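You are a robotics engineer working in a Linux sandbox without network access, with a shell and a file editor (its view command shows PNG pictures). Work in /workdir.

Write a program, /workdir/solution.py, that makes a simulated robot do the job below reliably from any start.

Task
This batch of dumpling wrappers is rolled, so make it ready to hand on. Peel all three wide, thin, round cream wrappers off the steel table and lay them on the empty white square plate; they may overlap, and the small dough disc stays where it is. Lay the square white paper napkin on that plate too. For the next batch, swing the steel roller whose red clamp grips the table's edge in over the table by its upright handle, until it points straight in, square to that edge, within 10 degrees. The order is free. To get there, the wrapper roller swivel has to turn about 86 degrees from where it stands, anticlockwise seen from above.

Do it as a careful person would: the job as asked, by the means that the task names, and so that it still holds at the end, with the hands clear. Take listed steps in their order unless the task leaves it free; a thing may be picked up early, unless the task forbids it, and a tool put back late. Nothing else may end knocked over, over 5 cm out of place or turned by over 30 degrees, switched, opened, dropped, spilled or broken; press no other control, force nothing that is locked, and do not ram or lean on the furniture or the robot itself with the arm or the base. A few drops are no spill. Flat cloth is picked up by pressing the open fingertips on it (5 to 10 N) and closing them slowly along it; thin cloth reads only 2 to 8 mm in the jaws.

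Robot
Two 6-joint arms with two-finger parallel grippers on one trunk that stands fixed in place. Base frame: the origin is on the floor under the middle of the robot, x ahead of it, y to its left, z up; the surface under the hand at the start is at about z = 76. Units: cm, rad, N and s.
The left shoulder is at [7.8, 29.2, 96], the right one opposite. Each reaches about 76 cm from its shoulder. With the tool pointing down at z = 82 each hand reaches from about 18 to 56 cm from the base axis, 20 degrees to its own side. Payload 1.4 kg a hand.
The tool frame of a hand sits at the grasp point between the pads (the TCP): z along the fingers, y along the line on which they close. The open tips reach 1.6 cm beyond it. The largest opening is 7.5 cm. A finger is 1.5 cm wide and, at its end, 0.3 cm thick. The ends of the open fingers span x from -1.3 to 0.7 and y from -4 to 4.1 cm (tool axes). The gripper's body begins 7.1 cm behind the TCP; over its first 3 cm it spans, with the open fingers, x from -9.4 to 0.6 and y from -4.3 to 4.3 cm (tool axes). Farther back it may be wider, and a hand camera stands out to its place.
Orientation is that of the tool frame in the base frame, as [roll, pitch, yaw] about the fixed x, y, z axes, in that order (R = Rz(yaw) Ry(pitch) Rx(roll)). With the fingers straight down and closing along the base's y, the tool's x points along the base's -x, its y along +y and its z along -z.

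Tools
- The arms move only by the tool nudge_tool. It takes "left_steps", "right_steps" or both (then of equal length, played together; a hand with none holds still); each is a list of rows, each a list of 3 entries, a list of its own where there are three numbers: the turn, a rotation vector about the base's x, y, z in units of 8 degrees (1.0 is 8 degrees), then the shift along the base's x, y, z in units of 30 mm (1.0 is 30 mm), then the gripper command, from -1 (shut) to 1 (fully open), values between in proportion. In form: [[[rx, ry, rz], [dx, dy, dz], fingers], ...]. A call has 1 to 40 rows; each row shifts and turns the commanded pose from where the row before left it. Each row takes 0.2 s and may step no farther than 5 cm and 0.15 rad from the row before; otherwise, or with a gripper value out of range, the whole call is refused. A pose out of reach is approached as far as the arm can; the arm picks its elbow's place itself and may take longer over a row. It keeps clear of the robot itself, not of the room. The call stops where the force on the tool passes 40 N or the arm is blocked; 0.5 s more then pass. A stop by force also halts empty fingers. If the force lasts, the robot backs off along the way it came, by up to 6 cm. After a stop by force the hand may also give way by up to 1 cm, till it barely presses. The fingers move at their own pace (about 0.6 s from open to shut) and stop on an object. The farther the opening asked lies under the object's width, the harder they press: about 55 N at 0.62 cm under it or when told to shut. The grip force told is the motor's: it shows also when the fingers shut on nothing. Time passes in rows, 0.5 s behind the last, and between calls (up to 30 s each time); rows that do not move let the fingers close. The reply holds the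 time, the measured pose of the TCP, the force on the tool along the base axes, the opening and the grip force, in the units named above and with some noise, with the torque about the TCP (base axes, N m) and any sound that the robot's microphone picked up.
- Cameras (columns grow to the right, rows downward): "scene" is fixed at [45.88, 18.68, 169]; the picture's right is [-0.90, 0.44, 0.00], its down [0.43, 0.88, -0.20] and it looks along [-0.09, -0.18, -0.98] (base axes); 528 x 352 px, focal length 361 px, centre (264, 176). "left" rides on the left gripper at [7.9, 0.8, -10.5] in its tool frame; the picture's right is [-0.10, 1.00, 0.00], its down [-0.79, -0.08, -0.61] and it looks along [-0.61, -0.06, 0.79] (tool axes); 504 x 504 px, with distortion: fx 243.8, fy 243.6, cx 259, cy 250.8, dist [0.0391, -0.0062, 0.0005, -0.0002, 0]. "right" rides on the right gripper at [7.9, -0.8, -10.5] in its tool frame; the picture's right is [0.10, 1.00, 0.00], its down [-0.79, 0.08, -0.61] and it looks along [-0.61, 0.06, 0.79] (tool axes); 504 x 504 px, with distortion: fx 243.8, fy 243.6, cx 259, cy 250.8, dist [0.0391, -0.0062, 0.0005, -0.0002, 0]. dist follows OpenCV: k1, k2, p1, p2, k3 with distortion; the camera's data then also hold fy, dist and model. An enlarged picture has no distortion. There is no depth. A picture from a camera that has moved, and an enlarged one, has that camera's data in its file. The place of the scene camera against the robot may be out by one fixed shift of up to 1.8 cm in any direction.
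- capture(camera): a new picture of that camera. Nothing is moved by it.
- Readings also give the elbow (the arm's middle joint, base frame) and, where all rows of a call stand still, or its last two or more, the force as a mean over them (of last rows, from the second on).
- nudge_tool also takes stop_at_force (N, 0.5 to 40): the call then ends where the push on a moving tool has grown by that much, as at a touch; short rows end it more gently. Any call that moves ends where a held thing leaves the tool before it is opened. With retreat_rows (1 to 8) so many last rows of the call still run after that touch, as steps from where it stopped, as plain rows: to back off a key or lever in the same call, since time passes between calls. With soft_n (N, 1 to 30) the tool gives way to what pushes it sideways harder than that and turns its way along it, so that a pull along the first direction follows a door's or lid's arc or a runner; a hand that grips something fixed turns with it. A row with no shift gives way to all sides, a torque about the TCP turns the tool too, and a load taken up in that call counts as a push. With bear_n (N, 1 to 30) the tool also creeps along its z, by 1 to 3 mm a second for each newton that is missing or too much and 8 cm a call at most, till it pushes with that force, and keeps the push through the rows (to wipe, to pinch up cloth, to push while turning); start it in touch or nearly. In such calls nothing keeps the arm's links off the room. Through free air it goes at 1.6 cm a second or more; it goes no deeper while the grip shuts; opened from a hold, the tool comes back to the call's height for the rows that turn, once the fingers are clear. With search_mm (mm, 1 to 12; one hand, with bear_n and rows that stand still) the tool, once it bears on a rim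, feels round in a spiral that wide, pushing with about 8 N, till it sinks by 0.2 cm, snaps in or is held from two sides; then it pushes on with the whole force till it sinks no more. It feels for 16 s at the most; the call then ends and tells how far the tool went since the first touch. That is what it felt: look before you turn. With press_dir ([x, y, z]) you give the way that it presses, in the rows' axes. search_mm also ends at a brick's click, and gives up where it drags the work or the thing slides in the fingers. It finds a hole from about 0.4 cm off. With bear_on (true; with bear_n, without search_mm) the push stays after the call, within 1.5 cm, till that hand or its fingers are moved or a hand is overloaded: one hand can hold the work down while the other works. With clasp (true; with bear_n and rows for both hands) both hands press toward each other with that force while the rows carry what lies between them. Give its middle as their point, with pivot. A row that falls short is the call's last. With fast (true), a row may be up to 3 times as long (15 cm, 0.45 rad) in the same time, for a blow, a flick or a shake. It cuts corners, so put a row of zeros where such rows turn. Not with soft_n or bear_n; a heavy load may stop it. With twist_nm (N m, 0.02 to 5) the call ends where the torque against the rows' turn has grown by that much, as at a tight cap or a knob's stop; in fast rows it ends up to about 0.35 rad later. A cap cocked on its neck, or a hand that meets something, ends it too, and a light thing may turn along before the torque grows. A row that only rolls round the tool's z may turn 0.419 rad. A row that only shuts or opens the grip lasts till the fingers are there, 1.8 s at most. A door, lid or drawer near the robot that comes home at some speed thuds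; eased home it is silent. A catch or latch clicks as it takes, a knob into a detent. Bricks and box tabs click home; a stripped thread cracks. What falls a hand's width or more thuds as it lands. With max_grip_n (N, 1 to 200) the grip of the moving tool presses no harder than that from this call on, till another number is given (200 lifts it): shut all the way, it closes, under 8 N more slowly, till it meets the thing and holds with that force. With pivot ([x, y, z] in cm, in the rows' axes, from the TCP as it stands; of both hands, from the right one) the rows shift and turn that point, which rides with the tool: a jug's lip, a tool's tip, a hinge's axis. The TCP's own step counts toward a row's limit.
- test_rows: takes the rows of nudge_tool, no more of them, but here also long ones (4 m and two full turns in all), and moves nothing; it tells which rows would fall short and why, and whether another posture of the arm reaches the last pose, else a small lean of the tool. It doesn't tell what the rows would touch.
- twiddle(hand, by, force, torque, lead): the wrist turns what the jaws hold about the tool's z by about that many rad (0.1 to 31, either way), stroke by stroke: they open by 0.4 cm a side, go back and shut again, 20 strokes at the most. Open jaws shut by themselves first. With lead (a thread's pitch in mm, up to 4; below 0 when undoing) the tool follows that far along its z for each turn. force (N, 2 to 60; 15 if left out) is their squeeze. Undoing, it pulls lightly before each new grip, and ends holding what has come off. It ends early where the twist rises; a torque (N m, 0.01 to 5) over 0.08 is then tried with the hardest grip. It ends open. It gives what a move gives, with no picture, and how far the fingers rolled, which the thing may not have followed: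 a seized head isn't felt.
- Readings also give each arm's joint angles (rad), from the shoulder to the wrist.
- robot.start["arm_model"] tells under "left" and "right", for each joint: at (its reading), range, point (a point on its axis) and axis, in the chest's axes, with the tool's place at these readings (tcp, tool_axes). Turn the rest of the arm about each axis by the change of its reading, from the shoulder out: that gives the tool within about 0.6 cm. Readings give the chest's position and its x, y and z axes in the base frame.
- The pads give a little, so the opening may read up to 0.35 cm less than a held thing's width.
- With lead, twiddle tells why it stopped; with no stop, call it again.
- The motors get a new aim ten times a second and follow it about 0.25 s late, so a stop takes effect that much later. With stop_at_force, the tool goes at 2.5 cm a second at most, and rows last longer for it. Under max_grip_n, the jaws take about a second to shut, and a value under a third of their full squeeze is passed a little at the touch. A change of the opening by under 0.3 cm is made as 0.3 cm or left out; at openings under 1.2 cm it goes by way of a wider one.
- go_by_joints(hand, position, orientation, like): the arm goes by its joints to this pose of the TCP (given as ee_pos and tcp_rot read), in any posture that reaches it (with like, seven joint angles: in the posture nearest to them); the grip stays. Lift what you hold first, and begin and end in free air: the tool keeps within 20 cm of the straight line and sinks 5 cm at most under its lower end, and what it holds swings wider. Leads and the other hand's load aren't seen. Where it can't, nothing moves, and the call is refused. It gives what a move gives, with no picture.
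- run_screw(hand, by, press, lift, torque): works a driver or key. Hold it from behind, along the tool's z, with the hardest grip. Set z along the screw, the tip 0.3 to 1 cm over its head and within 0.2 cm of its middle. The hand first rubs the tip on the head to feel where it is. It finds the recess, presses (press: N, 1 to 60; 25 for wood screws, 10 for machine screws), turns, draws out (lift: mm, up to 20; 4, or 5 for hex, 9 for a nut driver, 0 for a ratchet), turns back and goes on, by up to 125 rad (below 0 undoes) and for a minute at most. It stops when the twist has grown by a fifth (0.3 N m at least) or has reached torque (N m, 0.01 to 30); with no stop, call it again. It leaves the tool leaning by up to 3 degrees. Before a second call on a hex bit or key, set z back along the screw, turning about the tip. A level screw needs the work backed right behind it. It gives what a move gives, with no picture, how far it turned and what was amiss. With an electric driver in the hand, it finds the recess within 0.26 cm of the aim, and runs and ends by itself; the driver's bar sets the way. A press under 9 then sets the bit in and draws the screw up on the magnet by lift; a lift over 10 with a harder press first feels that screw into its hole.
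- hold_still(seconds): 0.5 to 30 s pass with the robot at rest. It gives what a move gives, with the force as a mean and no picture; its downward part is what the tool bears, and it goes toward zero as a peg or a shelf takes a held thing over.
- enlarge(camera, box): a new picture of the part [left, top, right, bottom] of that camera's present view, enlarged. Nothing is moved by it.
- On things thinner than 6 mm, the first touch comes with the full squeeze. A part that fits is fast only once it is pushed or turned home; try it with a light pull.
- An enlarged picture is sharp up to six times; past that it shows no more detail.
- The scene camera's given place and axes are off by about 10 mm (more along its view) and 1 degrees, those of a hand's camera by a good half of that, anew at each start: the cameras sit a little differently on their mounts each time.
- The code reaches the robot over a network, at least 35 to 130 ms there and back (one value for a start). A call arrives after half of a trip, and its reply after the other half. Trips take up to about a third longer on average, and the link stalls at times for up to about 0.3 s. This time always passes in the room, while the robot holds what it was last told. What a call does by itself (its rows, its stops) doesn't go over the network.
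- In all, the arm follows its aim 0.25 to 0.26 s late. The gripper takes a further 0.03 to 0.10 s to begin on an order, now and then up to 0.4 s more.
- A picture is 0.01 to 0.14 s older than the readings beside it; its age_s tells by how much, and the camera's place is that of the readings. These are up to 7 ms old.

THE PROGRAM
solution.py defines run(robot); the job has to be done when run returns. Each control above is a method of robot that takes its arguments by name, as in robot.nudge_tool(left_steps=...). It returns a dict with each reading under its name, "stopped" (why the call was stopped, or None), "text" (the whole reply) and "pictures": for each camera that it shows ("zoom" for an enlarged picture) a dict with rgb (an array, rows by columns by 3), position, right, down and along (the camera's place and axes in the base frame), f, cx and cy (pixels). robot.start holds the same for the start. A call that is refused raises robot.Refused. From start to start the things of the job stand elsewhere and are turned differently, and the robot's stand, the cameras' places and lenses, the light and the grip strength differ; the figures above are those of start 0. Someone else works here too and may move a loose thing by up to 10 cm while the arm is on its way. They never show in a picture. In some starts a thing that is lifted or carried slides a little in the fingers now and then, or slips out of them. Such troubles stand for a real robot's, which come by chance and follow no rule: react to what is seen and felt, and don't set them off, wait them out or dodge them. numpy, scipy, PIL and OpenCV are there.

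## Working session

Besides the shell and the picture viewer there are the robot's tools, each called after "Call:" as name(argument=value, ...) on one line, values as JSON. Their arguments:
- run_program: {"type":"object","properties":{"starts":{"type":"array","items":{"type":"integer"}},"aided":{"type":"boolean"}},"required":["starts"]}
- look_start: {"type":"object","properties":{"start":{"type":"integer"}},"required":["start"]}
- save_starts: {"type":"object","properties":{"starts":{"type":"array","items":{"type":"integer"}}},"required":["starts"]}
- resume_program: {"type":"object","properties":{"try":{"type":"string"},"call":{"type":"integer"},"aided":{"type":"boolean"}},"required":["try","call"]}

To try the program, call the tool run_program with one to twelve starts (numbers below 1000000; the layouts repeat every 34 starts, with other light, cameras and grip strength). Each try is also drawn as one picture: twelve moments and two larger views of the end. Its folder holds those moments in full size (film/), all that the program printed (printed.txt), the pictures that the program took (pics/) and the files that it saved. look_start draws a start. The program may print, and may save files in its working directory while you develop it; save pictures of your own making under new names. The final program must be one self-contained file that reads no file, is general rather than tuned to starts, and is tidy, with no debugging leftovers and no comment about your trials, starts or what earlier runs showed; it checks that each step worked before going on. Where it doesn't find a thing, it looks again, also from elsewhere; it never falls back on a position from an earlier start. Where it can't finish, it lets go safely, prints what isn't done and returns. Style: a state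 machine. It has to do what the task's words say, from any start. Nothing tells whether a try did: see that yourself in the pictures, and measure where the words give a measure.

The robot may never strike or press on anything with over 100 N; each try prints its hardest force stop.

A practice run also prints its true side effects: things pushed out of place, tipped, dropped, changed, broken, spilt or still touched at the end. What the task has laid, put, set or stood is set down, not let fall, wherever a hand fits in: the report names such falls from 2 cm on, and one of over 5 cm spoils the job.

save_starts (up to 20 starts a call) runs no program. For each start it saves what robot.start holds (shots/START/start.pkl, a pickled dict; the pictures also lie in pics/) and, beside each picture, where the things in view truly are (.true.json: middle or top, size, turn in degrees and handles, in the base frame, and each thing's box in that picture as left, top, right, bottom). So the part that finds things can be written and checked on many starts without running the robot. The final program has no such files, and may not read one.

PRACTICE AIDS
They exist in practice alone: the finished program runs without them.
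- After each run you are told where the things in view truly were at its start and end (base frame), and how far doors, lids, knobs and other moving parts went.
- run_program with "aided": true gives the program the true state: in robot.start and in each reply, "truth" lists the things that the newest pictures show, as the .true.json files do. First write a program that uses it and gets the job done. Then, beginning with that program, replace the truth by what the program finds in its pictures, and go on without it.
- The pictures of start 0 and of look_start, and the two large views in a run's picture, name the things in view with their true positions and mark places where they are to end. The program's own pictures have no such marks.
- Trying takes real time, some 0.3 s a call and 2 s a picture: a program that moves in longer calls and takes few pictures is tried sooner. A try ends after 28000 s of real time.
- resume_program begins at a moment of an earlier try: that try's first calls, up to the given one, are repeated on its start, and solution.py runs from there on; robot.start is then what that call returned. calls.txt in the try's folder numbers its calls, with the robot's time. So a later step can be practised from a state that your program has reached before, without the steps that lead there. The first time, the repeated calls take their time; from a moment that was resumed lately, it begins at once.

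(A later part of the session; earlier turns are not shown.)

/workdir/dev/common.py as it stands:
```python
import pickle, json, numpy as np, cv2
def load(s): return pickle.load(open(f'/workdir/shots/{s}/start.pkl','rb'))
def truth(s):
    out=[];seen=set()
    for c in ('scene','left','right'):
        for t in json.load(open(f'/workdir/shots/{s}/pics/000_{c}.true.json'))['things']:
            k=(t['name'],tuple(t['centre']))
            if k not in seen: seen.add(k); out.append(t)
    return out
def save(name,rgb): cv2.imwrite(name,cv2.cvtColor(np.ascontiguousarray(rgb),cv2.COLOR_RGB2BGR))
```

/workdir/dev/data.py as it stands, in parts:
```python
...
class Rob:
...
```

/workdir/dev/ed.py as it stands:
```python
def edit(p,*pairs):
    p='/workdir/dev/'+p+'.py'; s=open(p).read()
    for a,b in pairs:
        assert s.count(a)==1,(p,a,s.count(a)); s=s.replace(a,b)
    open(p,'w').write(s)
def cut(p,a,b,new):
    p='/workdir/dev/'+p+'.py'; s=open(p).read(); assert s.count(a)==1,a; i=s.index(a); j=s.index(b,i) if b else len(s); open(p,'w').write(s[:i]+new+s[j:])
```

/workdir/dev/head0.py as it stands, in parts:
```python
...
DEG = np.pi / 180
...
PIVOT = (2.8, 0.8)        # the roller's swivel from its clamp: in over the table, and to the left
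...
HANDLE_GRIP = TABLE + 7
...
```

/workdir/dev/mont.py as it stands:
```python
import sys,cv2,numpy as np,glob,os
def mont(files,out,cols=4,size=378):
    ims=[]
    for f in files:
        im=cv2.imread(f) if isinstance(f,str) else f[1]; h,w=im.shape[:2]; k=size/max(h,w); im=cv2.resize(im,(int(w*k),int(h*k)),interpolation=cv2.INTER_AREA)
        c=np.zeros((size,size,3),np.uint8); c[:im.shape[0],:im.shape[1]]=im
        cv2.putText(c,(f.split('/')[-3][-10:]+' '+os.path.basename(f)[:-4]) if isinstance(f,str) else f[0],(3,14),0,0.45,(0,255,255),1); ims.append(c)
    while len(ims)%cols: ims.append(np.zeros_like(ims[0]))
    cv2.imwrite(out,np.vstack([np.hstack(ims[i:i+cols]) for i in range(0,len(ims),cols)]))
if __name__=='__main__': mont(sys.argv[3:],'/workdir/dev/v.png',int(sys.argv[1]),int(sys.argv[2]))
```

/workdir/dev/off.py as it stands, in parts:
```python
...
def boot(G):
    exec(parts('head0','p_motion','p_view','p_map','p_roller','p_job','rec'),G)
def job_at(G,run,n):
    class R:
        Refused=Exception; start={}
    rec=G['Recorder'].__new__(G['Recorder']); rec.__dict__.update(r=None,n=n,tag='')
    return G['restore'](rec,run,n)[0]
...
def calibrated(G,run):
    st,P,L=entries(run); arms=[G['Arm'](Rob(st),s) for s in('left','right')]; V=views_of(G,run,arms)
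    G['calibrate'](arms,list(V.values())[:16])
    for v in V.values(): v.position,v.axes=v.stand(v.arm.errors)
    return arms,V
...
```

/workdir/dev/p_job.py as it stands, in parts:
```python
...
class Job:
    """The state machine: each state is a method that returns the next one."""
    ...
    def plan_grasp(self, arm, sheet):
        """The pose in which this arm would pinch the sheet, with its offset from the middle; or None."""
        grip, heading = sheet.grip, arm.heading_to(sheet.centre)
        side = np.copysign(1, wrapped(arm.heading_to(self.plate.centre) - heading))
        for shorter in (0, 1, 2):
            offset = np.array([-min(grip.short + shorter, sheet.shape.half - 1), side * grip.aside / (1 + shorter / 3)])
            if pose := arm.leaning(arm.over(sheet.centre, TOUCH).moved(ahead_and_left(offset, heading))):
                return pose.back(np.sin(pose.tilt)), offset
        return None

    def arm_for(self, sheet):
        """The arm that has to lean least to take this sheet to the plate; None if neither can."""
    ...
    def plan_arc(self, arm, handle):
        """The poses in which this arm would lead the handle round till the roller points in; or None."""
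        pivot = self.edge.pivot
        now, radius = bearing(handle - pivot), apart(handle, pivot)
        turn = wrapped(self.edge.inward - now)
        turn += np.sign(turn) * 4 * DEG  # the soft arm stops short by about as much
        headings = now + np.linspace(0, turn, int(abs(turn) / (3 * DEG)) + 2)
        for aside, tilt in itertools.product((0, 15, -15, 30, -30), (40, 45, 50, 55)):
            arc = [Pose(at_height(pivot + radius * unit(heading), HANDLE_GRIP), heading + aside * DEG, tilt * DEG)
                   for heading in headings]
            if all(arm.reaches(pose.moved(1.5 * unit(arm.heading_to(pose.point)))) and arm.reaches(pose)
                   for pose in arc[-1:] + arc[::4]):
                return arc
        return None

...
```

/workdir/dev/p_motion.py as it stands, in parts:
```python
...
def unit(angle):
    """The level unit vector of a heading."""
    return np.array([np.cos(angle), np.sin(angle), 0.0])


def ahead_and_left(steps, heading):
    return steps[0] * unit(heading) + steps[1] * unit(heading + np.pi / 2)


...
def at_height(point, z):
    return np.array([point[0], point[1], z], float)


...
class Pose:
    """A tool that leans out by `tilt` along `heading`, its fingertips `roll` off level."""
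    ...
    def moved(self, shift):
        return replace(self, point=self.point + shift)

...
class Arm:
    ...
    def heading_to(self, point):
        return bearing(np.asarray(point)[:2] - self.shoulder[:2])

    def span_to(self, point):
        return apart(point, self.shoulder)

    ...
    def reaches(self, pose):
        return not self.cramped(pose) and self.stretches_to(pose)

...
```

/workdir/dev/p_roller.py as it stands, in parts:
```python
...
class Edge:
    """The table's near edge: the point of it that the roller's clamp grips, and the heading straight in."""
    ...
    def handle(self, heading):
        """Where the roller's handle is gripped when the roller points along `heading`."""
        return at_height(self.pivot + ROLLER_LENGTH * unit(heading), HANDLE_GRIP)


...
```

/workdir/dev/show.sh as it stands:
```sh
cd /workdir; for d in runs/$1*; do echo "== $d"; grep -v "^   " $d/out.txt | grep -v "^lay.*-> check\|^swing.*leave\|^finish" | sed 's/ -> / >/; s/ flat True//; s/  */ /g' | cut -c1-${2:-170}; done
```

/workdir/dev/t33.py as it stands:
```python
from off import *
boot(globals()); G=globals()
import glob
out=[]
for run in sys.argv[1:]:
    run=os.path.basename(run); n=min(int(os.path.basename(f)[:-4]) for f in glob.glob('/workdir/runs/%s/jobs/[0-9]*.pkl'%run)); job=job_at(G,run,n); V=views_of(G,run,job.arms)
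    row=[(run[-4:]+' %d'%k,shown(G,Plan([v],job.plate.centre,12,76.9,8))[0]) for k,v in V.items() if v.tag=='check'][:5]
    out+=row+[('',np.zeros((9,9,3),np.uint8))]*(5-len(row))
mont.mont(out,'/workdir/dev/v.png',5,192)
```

Call:
run_program(starts=[2042,2049,2059,2072,2058,2064,2067,2045])

```text
start 2042: the program ran to its end; ended at 327 s after 176 calls; force stops 0; side effects: none; picture: runs/023_start2042/film.png
truly, at the start (base frame, cm): finished dumpling wrapper middle [64.0, 31.0, 76.1], its own corners [[61.2, 33.9, 76.1], [61.2, 28.3, 76.1], [66.9, 28.0, 76.1], [66.8, 33.7, 76.1]], 100% lying open; plate of wrappers middle [49.7, 14.9, 77.0], turned -165.0 degrees; finished dumpling wrapper middle [52.0, 31.0, 76.1], its own corners [[49.1, 33.9, 76.1], [49.2, 28.2, 76.1], [55.0, 28.0, 76.1], [54.9, 33.9, 76.1]], 100% lying open; finished dumpling wrapper middle [70.0, 19.0, 76.1], its own corners [[67.2, 22.0, 76.1], [66.9, 16.1, 76.1], [73.1, 16.5, 76.1], [73.0, 21.8, 76.1]], 100% lying open; paper napkin middle [70.0, 2.0, 76.1], its own corners [[63.9, 5.5, 76.0], [65.9, -3.7, 76.0], [75.5, -1.9, 76.0], [73.7, 7.4, 76.1]], 100% lying open; wrapper roller swivel middle [42.6, -12.1, 78.1], turned to 0.0 degrees (shut 0.0, open 360.0); wrapper roller middle [44.0, -25.6, 78.0], turned to 0.0 degrees (shut 0.0, open 360.0); wrapper roller handle middle [45.8, -38.0, 81.7], turned to -0.0 degrees (shut 0.0, open 30.0); dough disc middle [50.0, -4.0, 76.5]; dough piece middle [75.2, -17.9, 77.2]; dough piece middle [76.5, -15.3, 77.3]
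truly, at the end (base frame, cm): finished dumpling wrapper middle [49.1, 13.8, 77.3], its own corners [[46.7, 16.6, 77.0], [46.5, 11.6, 77.1], [50.4, 11.1, 76.9], [52.3, 15.7, 77.0]], 84% lying open; plate of wrappers middle [49.7, 14.9, 77.0], turned -165.0 degrees; finished dumpling wrapper middle [49.2, 13.0, 77.8], its own corners [[46.2, 15.1, 77.2], [47.5, 13.1, 77.9], [51.4, 10.0, 76.9], [51.9, 15.1, 77.2]], 80% lying open; finished dumpling wrapper middle [49.2, 16.1, 76.9], its own corners [[46.0, 18.5, 76.9], [46.7, 12.9, 77.1], [52.7, 14.0, 76.9], [51.7, 19.3, 76.9]], 100% lying open; paper napkin middle [47.1, 15.1, 78.5], its own corners [[43.7, 16.9, 80.1], [42.9, 10.6, 79.2], [52.2, 12.6, 81.4], [49.4, 20.3, 76.9]], 74% lying open; wrapper roller swivel middle [43.1, -11.6, 78.1], turned to 83.8 degrees (shut 0.0, open 360.0)
truly, parts that move: wrapper roller swivel turns from 0 (shut) to 360 (open) degrees: 0 at the start, -2.7 to 83.8 on the way, 83.8 at the end; wrapper roller turns from 0 (shut) to 360 (open) degrees: 0 at the start, -1054.8 to 34.2 on the way, -1054.8 at the end; wrapper roller handle turns from 0 (shut) to 30 (open) degrees: -0 at the start, -0 to -0 on the way, -0 at the end
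Done.

start 2049: the program ran to its end; ended at 256 s after 143 calls; force stops 0; side effects: none; picture: runs/023_start2049/film.png
truly, at the start (base frame, cm): finished dumpling wrapper middle [64.0, 36.0, 76.1], its own corners [[61.2, 38.9, 76.1], [61.2, 33.3, 76.1], [66.9, 33.0, 76.1], [66.8, 38.8, 76.1]], 100% lying open; plate of wrappers middle [50.5, 19.1, 77.0], turned 99.0 degrees; finished dumpling wrapper middle [52.0, 36.0, 76.1], its own corners [[49.1, 38.9, 76.1], [49.2, 33.2, 76.1], [55.0, 33.0, 76.1], [54.9, 38.9, 76.1]], 100% lying open; finished dumpling wrapper middle [70.0, 24.0, 76.1], its own corners [[67.2, 27.0, 76.1], [66.9, 21.1, 76.1], [73.1, 21.5, 76.1], [73.0, 26.8, 76.1]], 100% lying open; paper napkin middle [70.0, 7.0, 76.1], its own corners [[63.9, 10.5, 76.0], [65.9, 1.3, 76.0], [75.5, 3.1, 76.0], [73.7, 12.4, 76.1]], 100% lying open; wrapper roller swivel middle [42.6, -7.1, 78.1], turned to 0.0 degrees (shut 0.0, open 360.0); dough disc middle [50.0, 1.0, 76.5]; wrapper roller middle [44.1, -20.6, 78.0], turned to 0.0 degrees (shut 0.0, open 360.0); wrapper roller handle middle [45.8, -33.0, 81.7], turned to -0.0 degrees (shut 0.0, open 30.0)
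truly, at the end (base frame, cm): plate of wrappers middle [50.5, 19.1, 77.0], turned 99.0 degrees; finished dumpling wrapper middle [50.5, 17.3, 77.6], its own corners [[48.4, 20.4, 77.1], [47.6, 16.0, 77.2], [52.6, 15.1, 77.0], [53.9, 18.7, 77.3]], 83% lying open; finished dumpling wrapper middle [50.4, 20.2, 76.9], its own corners [[46.6, 21.5, 76.9], [49.1, 16.3, 76.9], [54.4, 19.5, 76.9], [51.7, 24.1, 76.9]], 100% lying open; paper napkin middle [48.9, 19.1, 78.2], its own corners [[44.1, 21.7, 78.1], [45.8, 14.5, 79.5], [53.9, 16.5, 81.1], [51.4, 24.3, 77.1]], 74% lying open; wrapper roller swivel middle [42.6, -7.1, 78.1], turned to 0.0 degrees (shut 0.0, open 360.0); wrapper roller handle middle [45.8, -33.0, 81.7], turned to -0.0 degrees (shut 0.0, open 30.0); wrapper roller middle [44.1, -20.6, 78.0], turned to 0.0 degrees (shut 0.0, open 360.0)
truly, parts that move: wrapper roller swivel turns from 0 (shut) to 360 (open) degrees: 0 at the start, 0 to 0 on the way, 0 at the end; wrapper roller turns from 0 (shut) to 360 (open) degrees: 0 at the start, 0 to 0 on the way, 0 at the end; wrapper roller handle turns from 0 (shut) to 30 (open) degrees: -0 at the start, -0 to -0 on the way, -0 at the end
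Not done: the roller not seen to point straight in.

start 2059: the program ran to its end; ended at 307 s after 156 calls; force stops 0; side effects: none; picture: runs/023_start2059/film.png
truly, at the start (base frame, cm): finished dumpling wrapper middle [64.0, 31.0, 76.1], its own corners [[61.2, 33.9, 76.1], [61.2, 28.3, 76.1], [66.9, 28.0, 76.1], [66.8, 33.7, 76.1]], 100% lying open; plate of wrappers middle [48.8, 11.0, 77.0], turned -68.0 degrees; finished dumpling wrapper middle [52.0, 31.0, 76.1], its own corners [[49.1, 33.9, 76.1], [49.2, 28.2, 76.1], [55.0, 28.0, 76.1], [54.9, 33.9, 76.1]], 100% lying open; finished dumpling wrapper middle [70.0, 19.0, 76.1], its own corners [[67.2, 22.0, 76.1], [66.9, 16.1, 76.1], [73.1, 16.5, 76.1], [73.0, 21.8, 76.1]], 100% lying open; paper napkin middle [70.0, 2.0, 76.1], its own corners [[63.9, 5.5, 76.0], [65.9, -3.7, 76.0], [75.5, -1.9, 76.0], [73.7, 7.4, 76.1]], 100% lying open; wrapper roller swivel middle [42.6, -12.1, 78.1], turned to 0.0 degrees (shut 0.0, open 360.0); wrapper roller middle [44.0, -25.6, 78.0], turned to 0.0 degrees (shut 0.0, open 360.0); wrapper roller handle middle [45.8, -38.0, 81.7], turned to -0.0 degrees (shut 0.0, open 30.0); dough disc middle [50.0, -4.0, 76.5]; dough piece middle [75.2, -17.9, 77.2]
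truly, at the end (base frame, cm): finished dumpling wrapper middle [48.6, 10.4, 77.3], its own corners [[47.1, 13.7, 77.0], [45.7, 9.2, 76.9], [49.2, 7.4, 76.9], [52.2, 11.3, 77.0]], 88% lying open; plate of wrappers middle [48.8, 11.0, 77.0], turned -68.0 degrees; finished dumpling wrapper middle [48.2, 9.3, 77.8], its own corners [[46.2, 12.3, 77.2], [45.6, 8.9, 77.8], [49.0, 6.7, 76.9], [51.6, 10.5, 77.3]], 80% lying open; finished dumpling wrapper middle [48.9, 12.7, 77.0], its own corners [[45.4, 14.7, 76.9], [46.7, 9.6, 76.9], [52.6, 11.1, 76.9], [51.0, 16.2, 76.9]], 100% lying open; paper napkin middle [46.2, 11.4, 78.5], its own corners [[41.6, 13.4, 77.7], [44.3, 7.3, 80.3], [48.7, 10.2, 80.0], [49.4, 15.3, 78.1]], 51% lying open; wrapper roller swivel middle [43.1, -11.6, 78.1], turned to 85.8 degrees (shut 0.0, open 360.0)
truly, parts that move: wrapper roller swivel turns from 0 (shut) to 360 (open) degrees: 0 at the start, -2.6 to 85.8 on the way, 85.8 at the end; wrapper roller turns from 0 (shut) to 360 (open) degrees: 0 at the start, -1079.5 to 31.8 on the way, -1079.5 at the end; wrapper roller handle turns from 0 (shut) to 30 (open) degrees: -0 at the start, -0 to -0 on the way, -0 at the end
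Done.

start 2072: the program ran to its end; ended at 355 s after 194 calls; force stops 0; side effects: none; picture: runs/023_start2072/film.png
truly, at the start (base frame, cm): finished dumpling wrapper middle [64.0, 31.0, 76.1], its own corners [[61.2, 33.9, 76.1], [61.2, 28.3, 76.1], [66.9, 28.0, 76.1], [66.8, 33.7, 76.1]], 100% lying open; plate of wrappers middle [49.9, 12.9, 77.0], turned -99.0 degrees; finished dumpling wrapper middle [52.0, 31.0, 76.1], its own corners [[49.1, 33.9, 76.1], [49.2, 28.2, 76.1], [55.0, 28.0, 76.1], [54.9, 33.9, 76.1]], 100% lying open; finished dumpling wrapper middle [70.0, 19.0, 76.1], its own corners [[67.2, 22.0, 76.1], [66.9, 16.1, 76.1], [73.1, 16.5, 76.1], [73.0, 21.8, 76.1]], 100% lying open; paper napkin middle [70.0, 2.0, 76.1], its own corners [[63.9, 5.5, 76.0], [65.9, -3.7, 76.0], [75.5, -1.9, 76.0], [73.7, 7.4, 76.1]], 100% lying open; wrapper roller swivel middle [42.6, -12.1, 78.1], turned to 0.0 degrees (shut 0.0, open 360.0); wrapper roller middle [44.0, -25.6, 78.0], turned to 0.0 degrees (shut 0.0, open 360.0); wrapper roller handle middle [45.8, -38.0, 81.7], turned to -0.0 degrees (shut 0.0, open 30.0); dough disc middle [50.0, -4.0, 76.5]
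truly, at the end (base frame, cm): finished dumpling wrapper middle [49.6, 12.2, 77.1], its own corners [[48.4, 15.9, 77.0], [46.0, 11.0, 77.4], [50.9, 8.4, 76.9], [53.4, 13.4, 77.4]], 100% lying open; plate of wrappers middle [49.9, 12.9, 77.0], turned -99.0 degrees; finished dumpling wrapper middle [49.5, 11.4, 77.6], its own corners [[48.0, 14.5, 77.3], [46.5, 11.2, 77.5], [51.8, 10.1, 77.1], [53.0, 11.7, 77.4]], 77% lying open; finished dumpling wrapper middle [49.7, 14.4, 77.0], its own corners [[46.6, 16.2, 76.9], [46.9, 13.3, 76.9], [53.1, 13.1, 76.9], [52.4, 17.0, 76.9]], 82% lying open; paper napkin middle [48.5, 13.2, 78.1], its own corners [[43.5, 15.5, 79.3], [44.8, 8.1, 79.4], [53.1, 9.8, 77.0], [50.7, 18.6, 76.9]], 80% lying open; wrapper roller swivel middle [43.1, -11.6, 78.1], turned to 83.8 degrees (shut 0.0, open 360.0)
truly, parts that move: wrapper roller swivel turns from 0 (shut) to 360 (open) degrees: 0 at the start, -2.6 to 83.8 on the way, 83.8 at the end; wrapper roller turns from 0 (shut) to 360 (open) degrees: 0 at the start, -1060.8 to 31.5 on the way, -1060.8 at the end; wrapper roller handle turns from 0 (shut) to 30 (open) degrees: -0 at the start, -0 to -0 on the way, -0 at the end
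Done.

start 2058: the program ran to its end; ended at 335 s after 198 calls; force stops 0; side effects: none; picture: runs/023_start2058/film.png
truly, at the start (base frame, cm): finished dumpling wrapper middle [19.8, 70.7, 76.1], its own corners [[15.8, 70.8, 76.1], [19.8, 66.8, 76.1], [23.9, 70.7, 76.1], [19.9, 74.7, 76.1]], 100% lying open; plate of wrappers middle [22.9, 49.4, 77.0], turned -139.0 degrees; finished dumpling wrapper middle [11.3, 62.2, 76.1], its own corners [[7.2, 62.2, 76.1], [11.3, 58.3, 76.1], [15.6, 62.2, 76.1], [11.3, 66.3, 76.1]], 100% lying open; finished dumpling wrapper middle [32.5, 66.5, 76.1], its own corners [[28.4, 66.6, 76.1], [32.4, 62.3, 76.1], [36.5, 66.9, 76.1], [32.6, 70.6, 76.1]], 100% lying open; paper napkin middle [44.5, 54.5, 76.1], its own corners [[37.8, 52.6, 76.0], [45.7, 47.5, 76.0], [51.2, 55.6, 76.0], [43.3, 60.9, 76.1]], 100% lying open; wrapper roller swivel middle [35.2, 25.1, 78.1], turned to 0.0 degrees (shut 0.0, open 360.0); dough disc middle [34.6, 36.0, 76.5]; wrapper roller middle [45.7, 16.6, 78.0], turned to 0.0 degrees (shut 0.0, open 360.0); wrapper roller handle middle [55.8, 9.1, 81.7], turned to -0.0 degrees (shut 0.0, open 30.0); dough piece middle [44.5, 65.6, 77.2]; dough piece middle [51.6, 63.0, 77.2]; dough piece middle [48.5, 69.1, 77.2]; dough piece middle [52.4, 66.5, 77.2]; dough piece middle [61.4, 46.9, 77.3]; dough piece middle [61.3, 51.7, 77.2]; dough piece middle [62.3, 44.1, 77.2]
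truly, at the end (base frame, cm): finished dumpling wrapper middle [19.6, 69.9, 76.1], its own corners [[15.6, 69.6, 76.1], [19.9, 66.1, 76.1], [23.7, 70.3, 76.1], [19.3, 73.9, 76.1]], 100% lying open; plate of wrappers middle [22.9, 49.4, 77.0], turned -139.0 degrees; finished dumpling wrapper middle [24.2, 48.4, 77.5], its own corners [[20.7, 48.4, 77.3], [23.8, 45.1, 77.2], [26.1, 49.8, 77.0], [25.3, 51.8, 77.6]], 78% lying open; paper napkin middle [22.3, 48.7, 78.0], its own corners [[18.3, 44.0, 77.2], [24.8, 43.4, 80.0], [27.6, 52.5, 78.7], [18.5, 53.2, 77.0]], 85% lying open; wrapper roller swivel middle [35.1, 25.8, 78.1], turned to 85.3 degrees (shut 0.0, open 360.0); dough disc middle [34.6, 36.0, 76.5]; wrapper roller middle [44.5, 35.5, 78.0], turned to -1064.3 degrees (shut 0.0, open 360.0); wrapper roller handle middle [52.8, 45.0, 81.7], turned to -0.0 degrees (shut 0.0, open 30.0); dough piece middle [44.5, 65.6, 77.2]; dough piece middle [51.6, 63.0, 77.2]; dough piece middle [48.5, 69.1, 77.2]; dough piece middle [55.0, 61.5, 77.2]; dough piece middle [39.7, 76.3, 77.1]; dough piece middle [52.4, 66.5, 77.2]; dough piece middle [48.2, 72.4, 77.3]; dough piece middle [61.4, 46.9, 77.3]
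truly, parts that move: wrapper roller swivel turns from 0 (shut) to 360 (open) degrees: 0 at the start, -2.2 to 85.3 on the way, 85.3 at the end; wrapper roller turns from 0 (shut) to 360 (open) degrees: 0 at the start, -1064.3 to 26.9 on the way, -1064.3 at the end; wrapper roller handle turns from 0 (shut) to 30 (open) degrees: -0 at the start, -0 to -0 on the way, -0 at the end
Stopped in pinch: stopped in row 4 (left hand): the held thing left the tool; the commanded pose is now the measured one
Done.

start 2064: the program ran to its end; ended at 592 s after 347 calls; force stops 0; side effects: none; picture: runs/023_start2064/film.png
truly, at the start (base frame, cm): finished dumpling wrapper middle [19.8, 70.7, 76.1], its own corners [[15.8, 70.8, 76.1], [19.8, 66.8, 76.1], [23.9, 70.7, 76.1], [19.9, 74.7, 76.1]], 100% lying open; plate of wrappers middle [23.1, 47.6, 77.0], turned 20.0 degrees; finished dumpling wrapper middle [11.3, 62.2, 76.1], its own corners [[7.2, 62.2, 76.1], [11.3, 58.3, 76.1], [15.6, 62.2, 76.1], [11.3, 66.3, 76.1]], 100% lying open; finished dumpling wrapper middle [32.5, 66.5, 76.1], its own corners [[28.4, 66.6, 76.1], [32.4, 62.3, 76.1], [36.5, 66.9, 76.1], [32.6, 70.6, 76.1]], 100% lying open; paper napkin middle [44.5, 54.5, 76.1], its own corners [[37.8, 52.6, 76.0], [45.7, 47.5, 76.0], [51.2, 55.6, 76.0], [43.3, 60.9, 76.1]], 100% lying open; wrapper roller swivel middle [35.2, 25.1, 78.1], turned to 0.0 degrees (shut 0.0, open 360.0); dough disc middle [34.6, 36.0, 76.5]; wrapper roller middle [45.7, 16.6, 78.0], turned to 0.0 degrees (shut 0.0, open 360.0); wrapper roller handle middle [55.8, 9.1, 81.7], turned to -0.0 degrees (shut 0.0, open 30.0); dough piece middle [44.5, 65.6, 77.2]; dough piece middle [51.6, 63.0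, 77.2]; dough piece middle [61.4, 46.9, 77.3]; dough piece middle [62.3, 44.1, 77.2]; dough piece middle [55.0, 61.5, 77.2]; dough piece middle [61.3, 51.7, 77.2]; dough piece middle [48.5, 69.1, 77.2]
truly, at the end (base frame, cm): plate of wrappers middle [23.1, 47.6, 77.0], turned 20.0 degrees; paper napkin middle [22.6, 46.7, 78.5], its own corners [[18.7, 42.1, 77.2], [23.5, 41.5, 80.9], [28.2, 49.9, 79.9], [19.4, 51.3, 77.4]], 78% lying open; wrapper roller swivel middle [35.1, 25.8, 78.1], turned to 86.4 degrees (shut 0.0, open 360.0); dough disc middle [34.6, 36.0, 76.5]; wrapper roller middle [44.3, 35.7, 78.0], turned to -1078.4 degrees (shut 0.0, open 360.0); wrapper roller handle middle [52.4, 45.3, 81.7], turned to -0.0 degrees (shut 0.0, open 30.0); dough piece middle [44.5, 65.6, 77.2]; dough piece middle [51.6, 63.0, 77.2]; dough piece middle [48.5, 69.1, 77.2]; dough piece middle [55.0, 61.5, 77.2]; dough piece middle [39.7, 76.3, 77.1]; dough piece middle [52.4, 66.5, 77.2]; dough piece middle [48.2, 72.4, 77.3]; dough piece middle [38.6, 79.2, 77.2]; dough piece middle [61.4, 46.9, 77.3]; dough piece middle [55.4, 65.6, 77.2]
truly, parts that move: wrapper roller swivel turns from 0 (shut) to 360 (open) degrees: 0 at the start, -2.8 to 86.4 on the way, 86.4 at the end; wrapper roller turns from 0 (shut) to 360 (open) degrees: 0 at the start, -1078.4 to 33.7 on the way, -1078.4 at the end; wrapper roller handle turns from 0 (shut) to 30 (open) degrees: -0 at the start, -0 to -0 on the way, -0 at the end
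Not done: 1 wrapper(s) not seen on the plate.

start 2067: the program ran to its end; ended at 337 s after 202 calls; force stops 0; side effects: none; picture: runs/023_start2067/film.png
truly, at the start (base frame, cm): finished dumpling wrapper middle [23.3, 60.1, 76.1], its own corners [[19.3, 60.2, 76.1], [23.3, 56.2, 76.1], [27.5, 60.0, 76.1], [23.4, 64.1, 76.1]], 100% lying open; plate of wrappers middle [26.6, 33.4, 77.0], turned 139.0 degrees; finished dumpling wrapper middle [14.8, 51.6, 76.1], its own corners [[10.7, 51.6, 76.1], [14.8, 47.7, 76.1], [19.1, 51.6, 76.1], [14.8, 55.7, 76.1]], 100% lying open; finished dumpling wrapper middle [36.1, 55.9, 76.1], its own corners [[32.0, 56.0, 76.1], [35.9, 51.7, 76.1], [40.0, 56.3, 76.1], [36.2, 60.0, 76.1]], 100% lying open; paper napkin middle [48.1, 43.9, 76.1], its own corners [[41.3, 42.0, 76.0], [49.2, 36.9, 76.0], [54.7, 45.0, 76.0], [46.9, 50.3, 76.1]], 100% lying open; wrapper roller swivel middle [38.7, 14.5, 78.1], turned to 0.0 degrees (shut 0.0, open 360.0); dough disc middle [38.2, 25.4, 76.5]; wrapper roller middle [49.2, 6.0, 78.0], turned to 0.0 degrees (shut 0.0, open 360.0); dough piece middle [48.0, 55.0, 77.2]; dough piece middle [55.2, 52.4, 77.2]; dough piece middle [52.0, 58.5, 77.2]; dough piece middle [58.5, 50.9, 77.2]; dough piece middle [43.3, 65.7, 77.1]; wrapper roller handle middle [59.3, -1.5, 81.7], turned to -0.0 degrees (shut 0.0, open 30.0); dough piece middle [51.7, 61.8, 77.3]; dough piece middle [42.1, 68.6, 77.2]
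truly, at the end (base frame, cm): plate of wrappers middle [26.6, 33.4, 77.0], turned 139.0 degrees; finished dumpling wrapper middle [26.4, 31.4, 77.9], its own corners [[23.0, 33.0, 77.5], [24.5, 29.0, 77.3], [29.3, 30.9, 77.9], [28.6, 34.2, 77.7]], 85% lying open; paper napkin middle [29.0, 32.5, 78.7], its own corners [[24.0, 31.7, 80.2], [30.1, 27.8, 79.1], [35.1, 31.8, 79.9], [28.9, 38.1, 77.0]], 71% lying open; wrapper roller swivel middle [38.7, 15.1, 78.1], turned to 84.0 degrees (shut 0.0, open 360.0); dough piece middle [48.0, 55.0, 77.2]; dough disc middle [38.2, 25.4, 76.5]; dough piece middle [43.3, 65.7, 77.1]; dough piece middle [42.1, 68.6, 77.2]; dough piece middle [52.0, 58.5, 77.2]; dough piece middle [45.9, 67.2, 77.2]; dough piece middle [55.2, 52.4, 77.2]; wrapper roller middle [48.2, 24.7, 78.0], turned to -1055.4 degrees (shut 0.0, open 360.0); wrapper roller handle middle [56.8, 33.9, 81.7], turned to -0.0 degrees (shut 0.0, open 30.0); dough piece middle [51.7, 61.8, 77.3]; dough piece middle [56.0, 55.8, 77.2]; dough piece middle [58.5, 50.9, 77.2]
truly, parts that move: wrapper roller swivel turns from 0 (shut) to 360 (open) degrees: 0 at the start, -1.5 to 84 on the way, 84 at the end; wrapper roller turns from 0 (shut) to 360 (open) degrees: 0 at the start, -1055.4 to 19.2 on the way, -1055.4 at the end; wrapper roller handle turns from 0 (shut) to 30 (open) degrees: -0 at the start, -0 to -0 on the way, -0 at the end
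Done.

start 2045: the program ran to its end; ended at 337 s after 194 calls; force stops 0; side effects: none; picture: runs/023_start2045/film.png
truly, at the start (base frame, cm): finished dumpling wrapper middle [59.0, 31.0, 76.1], its own corners [[56.2, 33.9, 76.1], [56.2, 28.3, 76.1], [61.9, 28.0, 76.1], [61.8, 33.7, 76.1]], 100% lying open; plate of wrappers middle [43.3, 16.1, 77.0], turned -174.0 degrees; finished dumpling wrapper middle [47.0, 31.0, 76.1], its own corners [[44.1, 33.9, 76.1], [44.2, 28.2, 76.1], [50.0, 28.0, 76.1], [49.9, 33.9, 76.1]], 100% lying open; finished dumpling wrapper middle [65.0, 19.0, 76.1], its own corners [[62.2, 22.0, 76.1], [61.9, 16.1, 76.1], [68.1, 16.5, 76.1], [68.0, 21.8, 76.1]], 100% lying open; paper napkin middle [65.0, 2.0, 76.1], its own corners [[58.9, 5.5, 76.0], [60.9, -3.7, 76.0], [70.5, -1.9, 76.0], [68.7, 7.4, 76.1]], 100% lying open; wrapper roller swivel middle [37.6, -12.1, 78.1], turned to 0.0 degrees (shut 0.0, open 360.0); wrapper roller middle [39.0, -25.6, 78.0], turned to 0.0 degrees (shut 0.0, open 360.0); wrapper roller handle middle [40.8, -38.0, 81.7], turned to -0.0 degrees (shut 0.0, open 30.0); dough disc middle [45.0, -4.0, 76.5]; dough piece middle [70.2, -17.9, 77.2]; dough piece middle [71.5, -15.3, 77.3]; dough piece middle [72.9, 9.9, 77.2]
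truly, at the end (base frame, cm): finished dumpling wrapper middle [43.0, 14.9, 77.1], its own corners [[41.7, 18.5, 77.0], [39.6, 13.7, 77.3], [43.9, 11.4, 76.9], [46.7, 16.0, 77.0]], 98% lying open; plate of wrappers middle [43.3, 16.1, 77.0], turned -174.0 degrees; finished dumpling wrapper middle [42.7, 14.5, 77.8], its own corners [[39.4, 16.0, 77.2], [40.9, 14.8, 77.4], [45.7, 12.7, 77.3], [45.2, 16.3, 77.2]], 66% lying open; finished dumpling wrapper middle [43.4, 17.1, 76.9], its own corners [[40.4, 19.8, 76.9], [40.6, 14.0, 76.9], [46.8, 14.9, 76.9], [46.2, 20.1, 76.9]], 100% lying open; paper napkin middle [42.2, 16.8, 77.9], its own corners [[36.8, 18.4, 78.7], [38.3, 12.4, 79.9], [47.9, 13.5, 78.6], [44.7, 22.2, 77.0]], 83% lying open; wrapper roller swivel middle [38.1, -11.6, 78.1], turned to 85.2 degrees (shut 0.0, open 360.0); plastic dough scraper middle [45.1, 75.0, 76.8], turned -78.0 degrees
truly, parts that move: wrapper roller swivel turns from 0 (shut) to 360 (open) degrees: 0 at the start, -2.7 to 85.2 on the way, 85.2 at the end; wrapper roller turns from 0 (shut) to 360 (open) degrees: 0 at the start, -1073.7 to 33.5 on the way, -1073.7 at the end; wrapper roller handle turns from 0 (shut) to 30 (open) degrees: -0 at the start, -0 to -0 on the way, -0 at the end
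Done.
```

```bash
cd /workdir/dev; sh show.sh 023_start2058 150 | head -24; sh show.sh 023_start2064 190 | head -40; sh show.sh 023_start2049 190 | (head -2; tail -4)
```

```text
== runs/023_start2058
survey #0 t54 l >choose loose [('w', [10.7, 63.0]), ('w', [19.5, 71.5]), ('w', [32.4, 66.8]), ('n', [44.1, 54.5])] plate [22.41 49.84] roller -43.6 ca
look #35 t74 l >pinch wrapper [32.26 67.07] tilt 2
pinch #40 t94 l >carry w 0.24 level 1.27
carry #55 t99 l >lay w 0.24 plate [22.87 50.42] e0.78 s0.69
check #61 t111 l >choose load [35, 0] laid [1]
look #63 t118 l >pinch wrapper [19.38 71.55] tilt 2
pinch #67 t139 l >choose w 2.52 level 2.59
look #83 t144 l >pinch wrapper [19.72 71.09] tilt 2
pinch #87 BLOCKED stopped in row 4 (left hand): the held thing left the tool; the commanded pose is now the measured one [21.33 70.15 79.11] w 0.1
recover #102 t169 l >carry 
carry #103 t173 l >lay w 0.10 plate [22.9 50.41] e0.78 s0.69
check #109 t187 l >choose load [35, 0] laid [2]
look #113 t192 l >pinch wrapper [10.9 63.32] tilt 2
pinch #117 t212 l >choose w 2.48 level 2.54
look #133 t216 l >pinch wrapper [10.6 62.79] tilt 2
pinch #137 t236 l >carry w 0.17 level 2.01
carry #152 t240 l >lay w 0.17 plate [22.87 50.39] e0.80 s0.71
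check #158 t251 l >choose load [45, 0] laid [3]
look #160 t262 l >pinch napkin [44.04 54.6 ] tilt 2
pinch #168 t275 l >carry w 0.14 level 2.01
carry #175 t279 l >lay w 0.14 plate [22.73 50.36] e0.82 s0.74
check #181 t292 l >choose load [0, 83] laid [3, 1]
find_handle #183 t298 l >grip_handle roller -83.8
== runs/023_start2064
survey #0 t55 l >choose loose [('w', [32.7, 67.2]), ('w', [19.6, 71.8]), ('w', [10.9, 63.2]), ('n', [44.5, 54.9])] plate [23. 48.25] roller -43.2 cast [0. 0.06]
look #35 t75 l >pinch wrapper [32.53 67.29] tilt 2
pinch #40 t100 l >carry w 0.30 level 1.42
carry #55 t105 l >lay w 0.30 plate [23.3 48.59] e0.71 s0.71
check #61 t117 l >choose load [28, 0] laid [1]
look #63 t126 l >pinch wrapper [19.76 71.77] tilt 2
pinch #69 t147 l >choose w 2.53 level 1.68
look #85 t152 l >pinch wrapper [19.42 71.47] tilt 2
pinch #89 t175 l >choose w 3.00 level 1.54
look #105 t181 l >pinch wrapper [19.53 71.2 ] tilt 2
pinch #109 t207 l >carry w 0.35 level 1.84
carry #124 t211 l >lay w 0.35 plate [23.43 48.7 ] e0.68 s0.71
check #130 t223 l >choose load [41, 0] laid [2]
look #132 t228 l >pinch wrapper [11.13 63.48] tilt 2
pinch #136 t249 l >choose w 2.50 level 2.04
look #152 t253 l >pinch wrapper [12.17 62.9 ] tilt 2
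pinch #156 t275 l >choose w 2.98 level 1.52
look #172 t279 l >pinch wrapper [12.69 61.69] tilt 2
pinch #176 t300 l >carry w 0.28 level 1.84
carry #191 t303 l >lay w 0.28 plate [23.36 48.69] e0.67 s0.71
check #197 t316 l >choose load [41, 0] laid [2]
look #201 t319 l >choose wrapper [35.73 46.99] flat False tilt 2
choose #203 t319 l >survey 
survey #203 t375 l >choose loose [('n', [44.4, 55.0])] plate [22.95 48.22] roller -43.2 cast [0. 0.06]
choose #238 t375 l >survey 
survey #238 t439 l >choose loose [('n', [44.5, 54.8])] plate [23.11 48.42] roller -43.2 cast [0. 0.06]
choose #272 t439 l >survey 
survey #272 t500 l >choose loose [('n', [44.6, 54.8])] plate [23. 48.21] roller -43.2 cast [0. 0.06]
look #306 t516 l >pinch napkin [44.36 54.99] tilt 2
pinch #315 t529 l >carry w 0.16 level 1.84
carry #322 t533 l >lay w 0.16 plate [23.34 48.8 ] e0.73 s0.74
check #328 t547 l >choose load [0, 82] laid [2, 1]
find_handle #330 t554 l >grip_handle roller -83.6
grip_handle #334 t565 l >swing w 3.12 off [-0.76 -0.62 0.07] tilt 40
leave_handle #340 t585 l >choose roller 0.3
find_handle #343 t588 l >choose roller 2.6
== runs/023_start2049
survey #0 t55 l >choose loose [('w', [51.9, 35.5]), ('w', [69.7, 23.3]), ('w', [63.7, 35.3]), ('n', [69.6, 6.2])] plate [50.36 18.48] roller -88.0 cast [0.08 0.07]
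```

```bash
cd /workdir/dev; python3 t33.py ../runs/023_start{2042,2059,2072,2064,2045,2067}; tail -3 ../runs/023_start2049/out.txt | cut -c1-200; grep -c . ../runs/023_start2049/out.txt; cat ../runs/023_start2058/out.txt | sed -n '/pinch #67/,/carry #103/p' | cut -c1-140 | tail -22
```

```text
check #140 t250 l -> choose load [4, 77] laid [3, 1]
find_handle #142 t250 l -> finish roller -88.0
finish #142 t256 l -> None 
53
pinch #67 t139 l -> choose w 2.52 level 2.59
look #83 t144 l -> pinch wrapper [19.72 71.09] flat True tilt 2
     at z80.7 press 0 err [ 0.27 -0.03  0.69] tilt 0.8 roll -0.4 Fz 1.9
     at z77.7 press 8 err [0.23 0.03 0.77] tilt 0.7 roll -0.5 Fz 10.1
        cmd 5.6 roll 5.23 M -0.19
        cmd 4.4 roll 4.83 M -0.10
        cmd 3.2 roll 3.80 M -0.09
        cmd 2.0 roll 2.33 M -0.11
        cmd 0.8 roll 1.32 M 0.02
        cmd -0.4 roll 0.75 M 0.15
pinch #87 BLOCKED stopped in row 4 (left hand): the held thing left the tool; the commanded pose is now the measured one [21.33 70.15 79.11]
recover #102 t169 l -> carry 
carry #103 t173 l -> lay w 0.10 plate [22.9  50.41] e0.78 s0.69
```

View /workdir/dev/v.png

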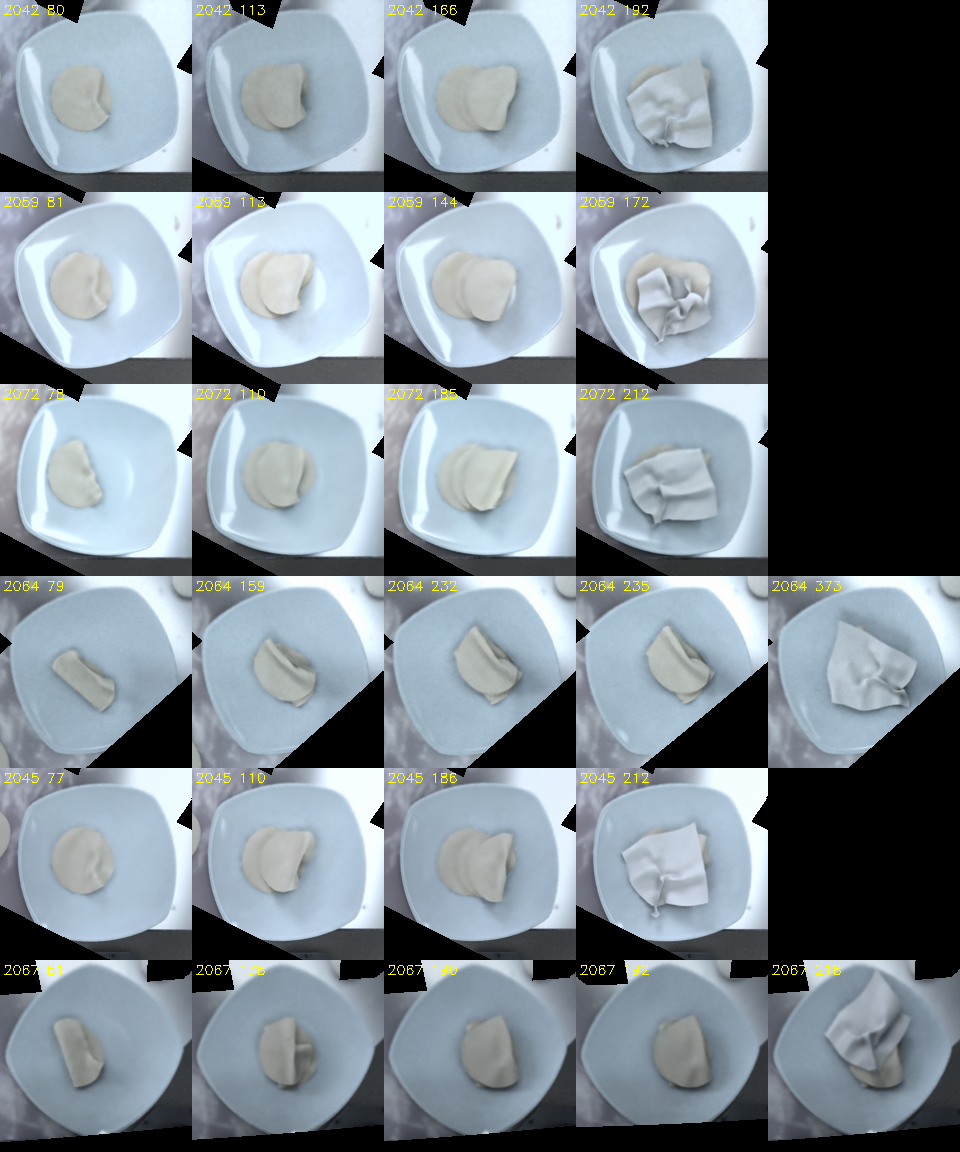

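```bash
cd /workdir/dev
cat > t37.py <<'EOF'
from off import *
boot(globals()); G=globals()
job=job_at(G,'023_start2049',142); arm=job.arms[1]; e=job.edge
print(e.pivot,e.inward/DEG,arm.shoulder,arm.errors.values.round(2)[:9])
for z in (83,85):
  for tilt in (45,55,60,65,70):
    for aside in (0,15,30):
        s=''
        for h in np.arange(-84,5,8)*DEG:
            p=Pose(at_height(e.handle(e.inward+h),z),e.inward+h+aside*DEG,tilt*DEG)
            s+='#' if arm.reaches(p) and arm.reaches(p.moved(1.5*unit(arm.heading_to(p.point)))) else '+' if arm.reaches(p) else '.'
        print(z,tilt,aside,s,end='   ')
    print()
from common import truth
P={}
for k in range(34):
    t=truth(k); 
    try: p=[x for x in (t if isinstance(t,list) else t['things']) if 'swivel' in x['name']][0]; P.setdefault(tuple(np.round(p['middle'][:2])),[]).append(k)
    except Exception as ex: print(k,ex); break
print(P)
EOF
python3 t37.py
```

```text
[42.43 -7.29 78.  ] 0.0 [  6.01 -30.01  91.91] [ 0.01  0.01 -0.02 -0.03  0.06 -0.02 -1.36 -0.13  0.41]
83 45 0 #######+....   83 45 15 ########+...   83 45 30 #########+..   
83 55 0 ##########++   83 55 15 ###########+   83 55 30 ###########+   
83 60 0 ############   83 60 15 ############   83 60 30 ############   
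83 65 0 ############   83 65 15 ############   83 65 30 ############   
83 70 0 .###########   83 70 15 ############   83 70 30 ############   
85 45 0 #######+....   85 45 15 ########+...   85 45 30 #########...   
85 55 0 ##########+.   85 55 15 ###########+   85 55 30 ###########+   
85 60 0 ###########+   85 60 15 ############   85 60 30 ############   
85 65 0 ############   85 65 15 ############   85 65 30 ############   
85 70 0 .###########   85 70 15 ############   85 70 30 ############   
0 'middle'
{}
```

```bash
cd /workdir/dev; cat > /tmp/e3.py <<'EOF'
import sys; sys.path.insert(0,'/workdir/dev')
from ed import *
cut('p_job','        for aside, tilt in itertools.product((0, 15','        return None\n\n    def find_handle','''        for margin, tilt, aside in itertools.product((1.5, 0), range(40, 70, 5), (0, 15, -15, 30, -30)):
            z = HANDLE_GRIP + 0.13 * max(tilt - 50, 0)  # so that the hand's camera stays clear of the roller
            arc = [Pose(at_height(pivot + radius * unit(heading), z), heading + aside * DEG, tilt * DEG)
                   for heading in headings]
            if all(arm.reaches(pose.moved(margin * unit(arm.heading_to(pose.point)))) and arm.reaches(pose)
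                   for pose in arc[-1:] + arc[::4]):
                return arc
''')
EOF
python3 /tmp/e3.py; python3 -c "
from common import *
t=truth(0); print(type(t), t[0] if isinstance(t,list) else t.keys())"; cat > t37.py <<'EOF'
from off import *
boot(globals()); G=globals()
from common import truth,load
import time
P={}
for k in range(34):
    t={x['name']:x for x in truth(k)}
    g=lambda n:np.array(t[n].get('middle',t[n].get('top',t[n].get('position',[0,0,0]))))
    try: P.setdefault(tuple(np.round(g('wrapper roller swivel')[:2],1)),[]).append(k)
    except KeyError: print(k,'no swivel')
for p,ks in P.items():
    k=ks[0]; job=Job(Rob(load(k))); inward=45*DEG if k in(18,23,24,27) and p[1]>5 else 0
    out=[]
    for dx,dy in ((0,0),(1.5,0),(0,1.5),(-1.5,-1.5)):
        piv=at_height(p,0)+ahead_and_left((.5+dx,.5+dy),inward); job.edge=Edge(piv-ahead_and_left(PIVOT,inward),inward)
        h=job.edge.handle(inward-84*DEG); m=(h+job.edge.handle(inward))/2
        for arm in sorted(job.arms,key=lambda a:a.span_to(m)):
            arc=job.plan_arc(arm,h)
            if arc: out.append('%s t%.0f a%.0f'%(arm.side[0],arc[0].tilt/DEG,(arc[0].heading-inward)/DEG+84)); break
        else: out.append('NONE')
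    print(np.array(p),ks,out)
EOF
python3 t37.py
```

```text
<class 'list'> {'name': 'finished dumpling wrapper', 'centre': [59.0, 31.0, 76.1], 'corners': [[62.9, 30.5, 76.1], [59.5, 35.0, 76.1], [55.0, 31.5, 76.1], [59.1, 26.9, 76.1]], 'top_z': 76.1, 'own_corners': [[56.2, 33.9, 76.1], [56.2, 28.3, 76.1], [61.9, 28.0, 76.1], [61.8, 33.7, 76.1]], 'lies_open': 1.0, 'box': [224, 311, 258, 346]}
[0 0] [0, 1, 2, 3, 4, 5, 6, 7, 8, 9, 10, 11, 12, 13, 14, 15, 16, 17, 18, 19, 20, 21, 22, 23, 24, 25, 26, 27, 28, 29, 30, 31, 32, 33] ['l t40 a0', 'l t40 a0', 'l t40 a0', 'l t40 a0']
```

```bash
cd /workdir/dev; sed -i "s/t\[n\].get('middle',t\[n\].get('top',t\[n\].get('position',\[0,0,0\])))/t[n]['centre']/" t37.py; python3 t37.py
```

```text
[ 37.6 -12.1] [0, 1, 4, 5, 11, 13, 15, 22, 26, 28, 29, 30] ['r t40 a0', 'r t45 a0', 'r t45 a0', 'r t40 a0']
[ 42.6 -12.1] [2, 19, 32] ['r t55 a0', 'r t60 a0', 'r t55 a0', 'r t50 a0']
[ 37.6 -17.1] [3, 10, 14, 20] ['r t40 a0', 'r t40 a0', 'r t40 a0', 'r t40 a0']
[37.6 -7.1] [6, 7, 8, 16, 25, 31] ['r t45 a15', 'r t50 a0', 'r t45 a15', 'r t40 a0']
[42.6 -7.1] [9] ['r t60 a0', 'r t65 a0', 'r t60 a15', 'r t55 a0']
[ 32.6 -12.1] [12, 17, 21, 33] ['r t40 a0', 'r t40 a0', 'r t40 a0', 'r t40 a0']
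[35.2 25.1] [18, 24] ['l t40 a0', 'l t40 a0', 'l t40 a0', 'l t40 a0']
[38.7 21.6] [23] ['l t40 a0', 'l t40 a0', 'l t40 a0', 'l t40 a0']
[38.7 14.5] [27] ['l t40 a0', 'l t45 a0', 'l t40 a0', 'l t45 a0']
```

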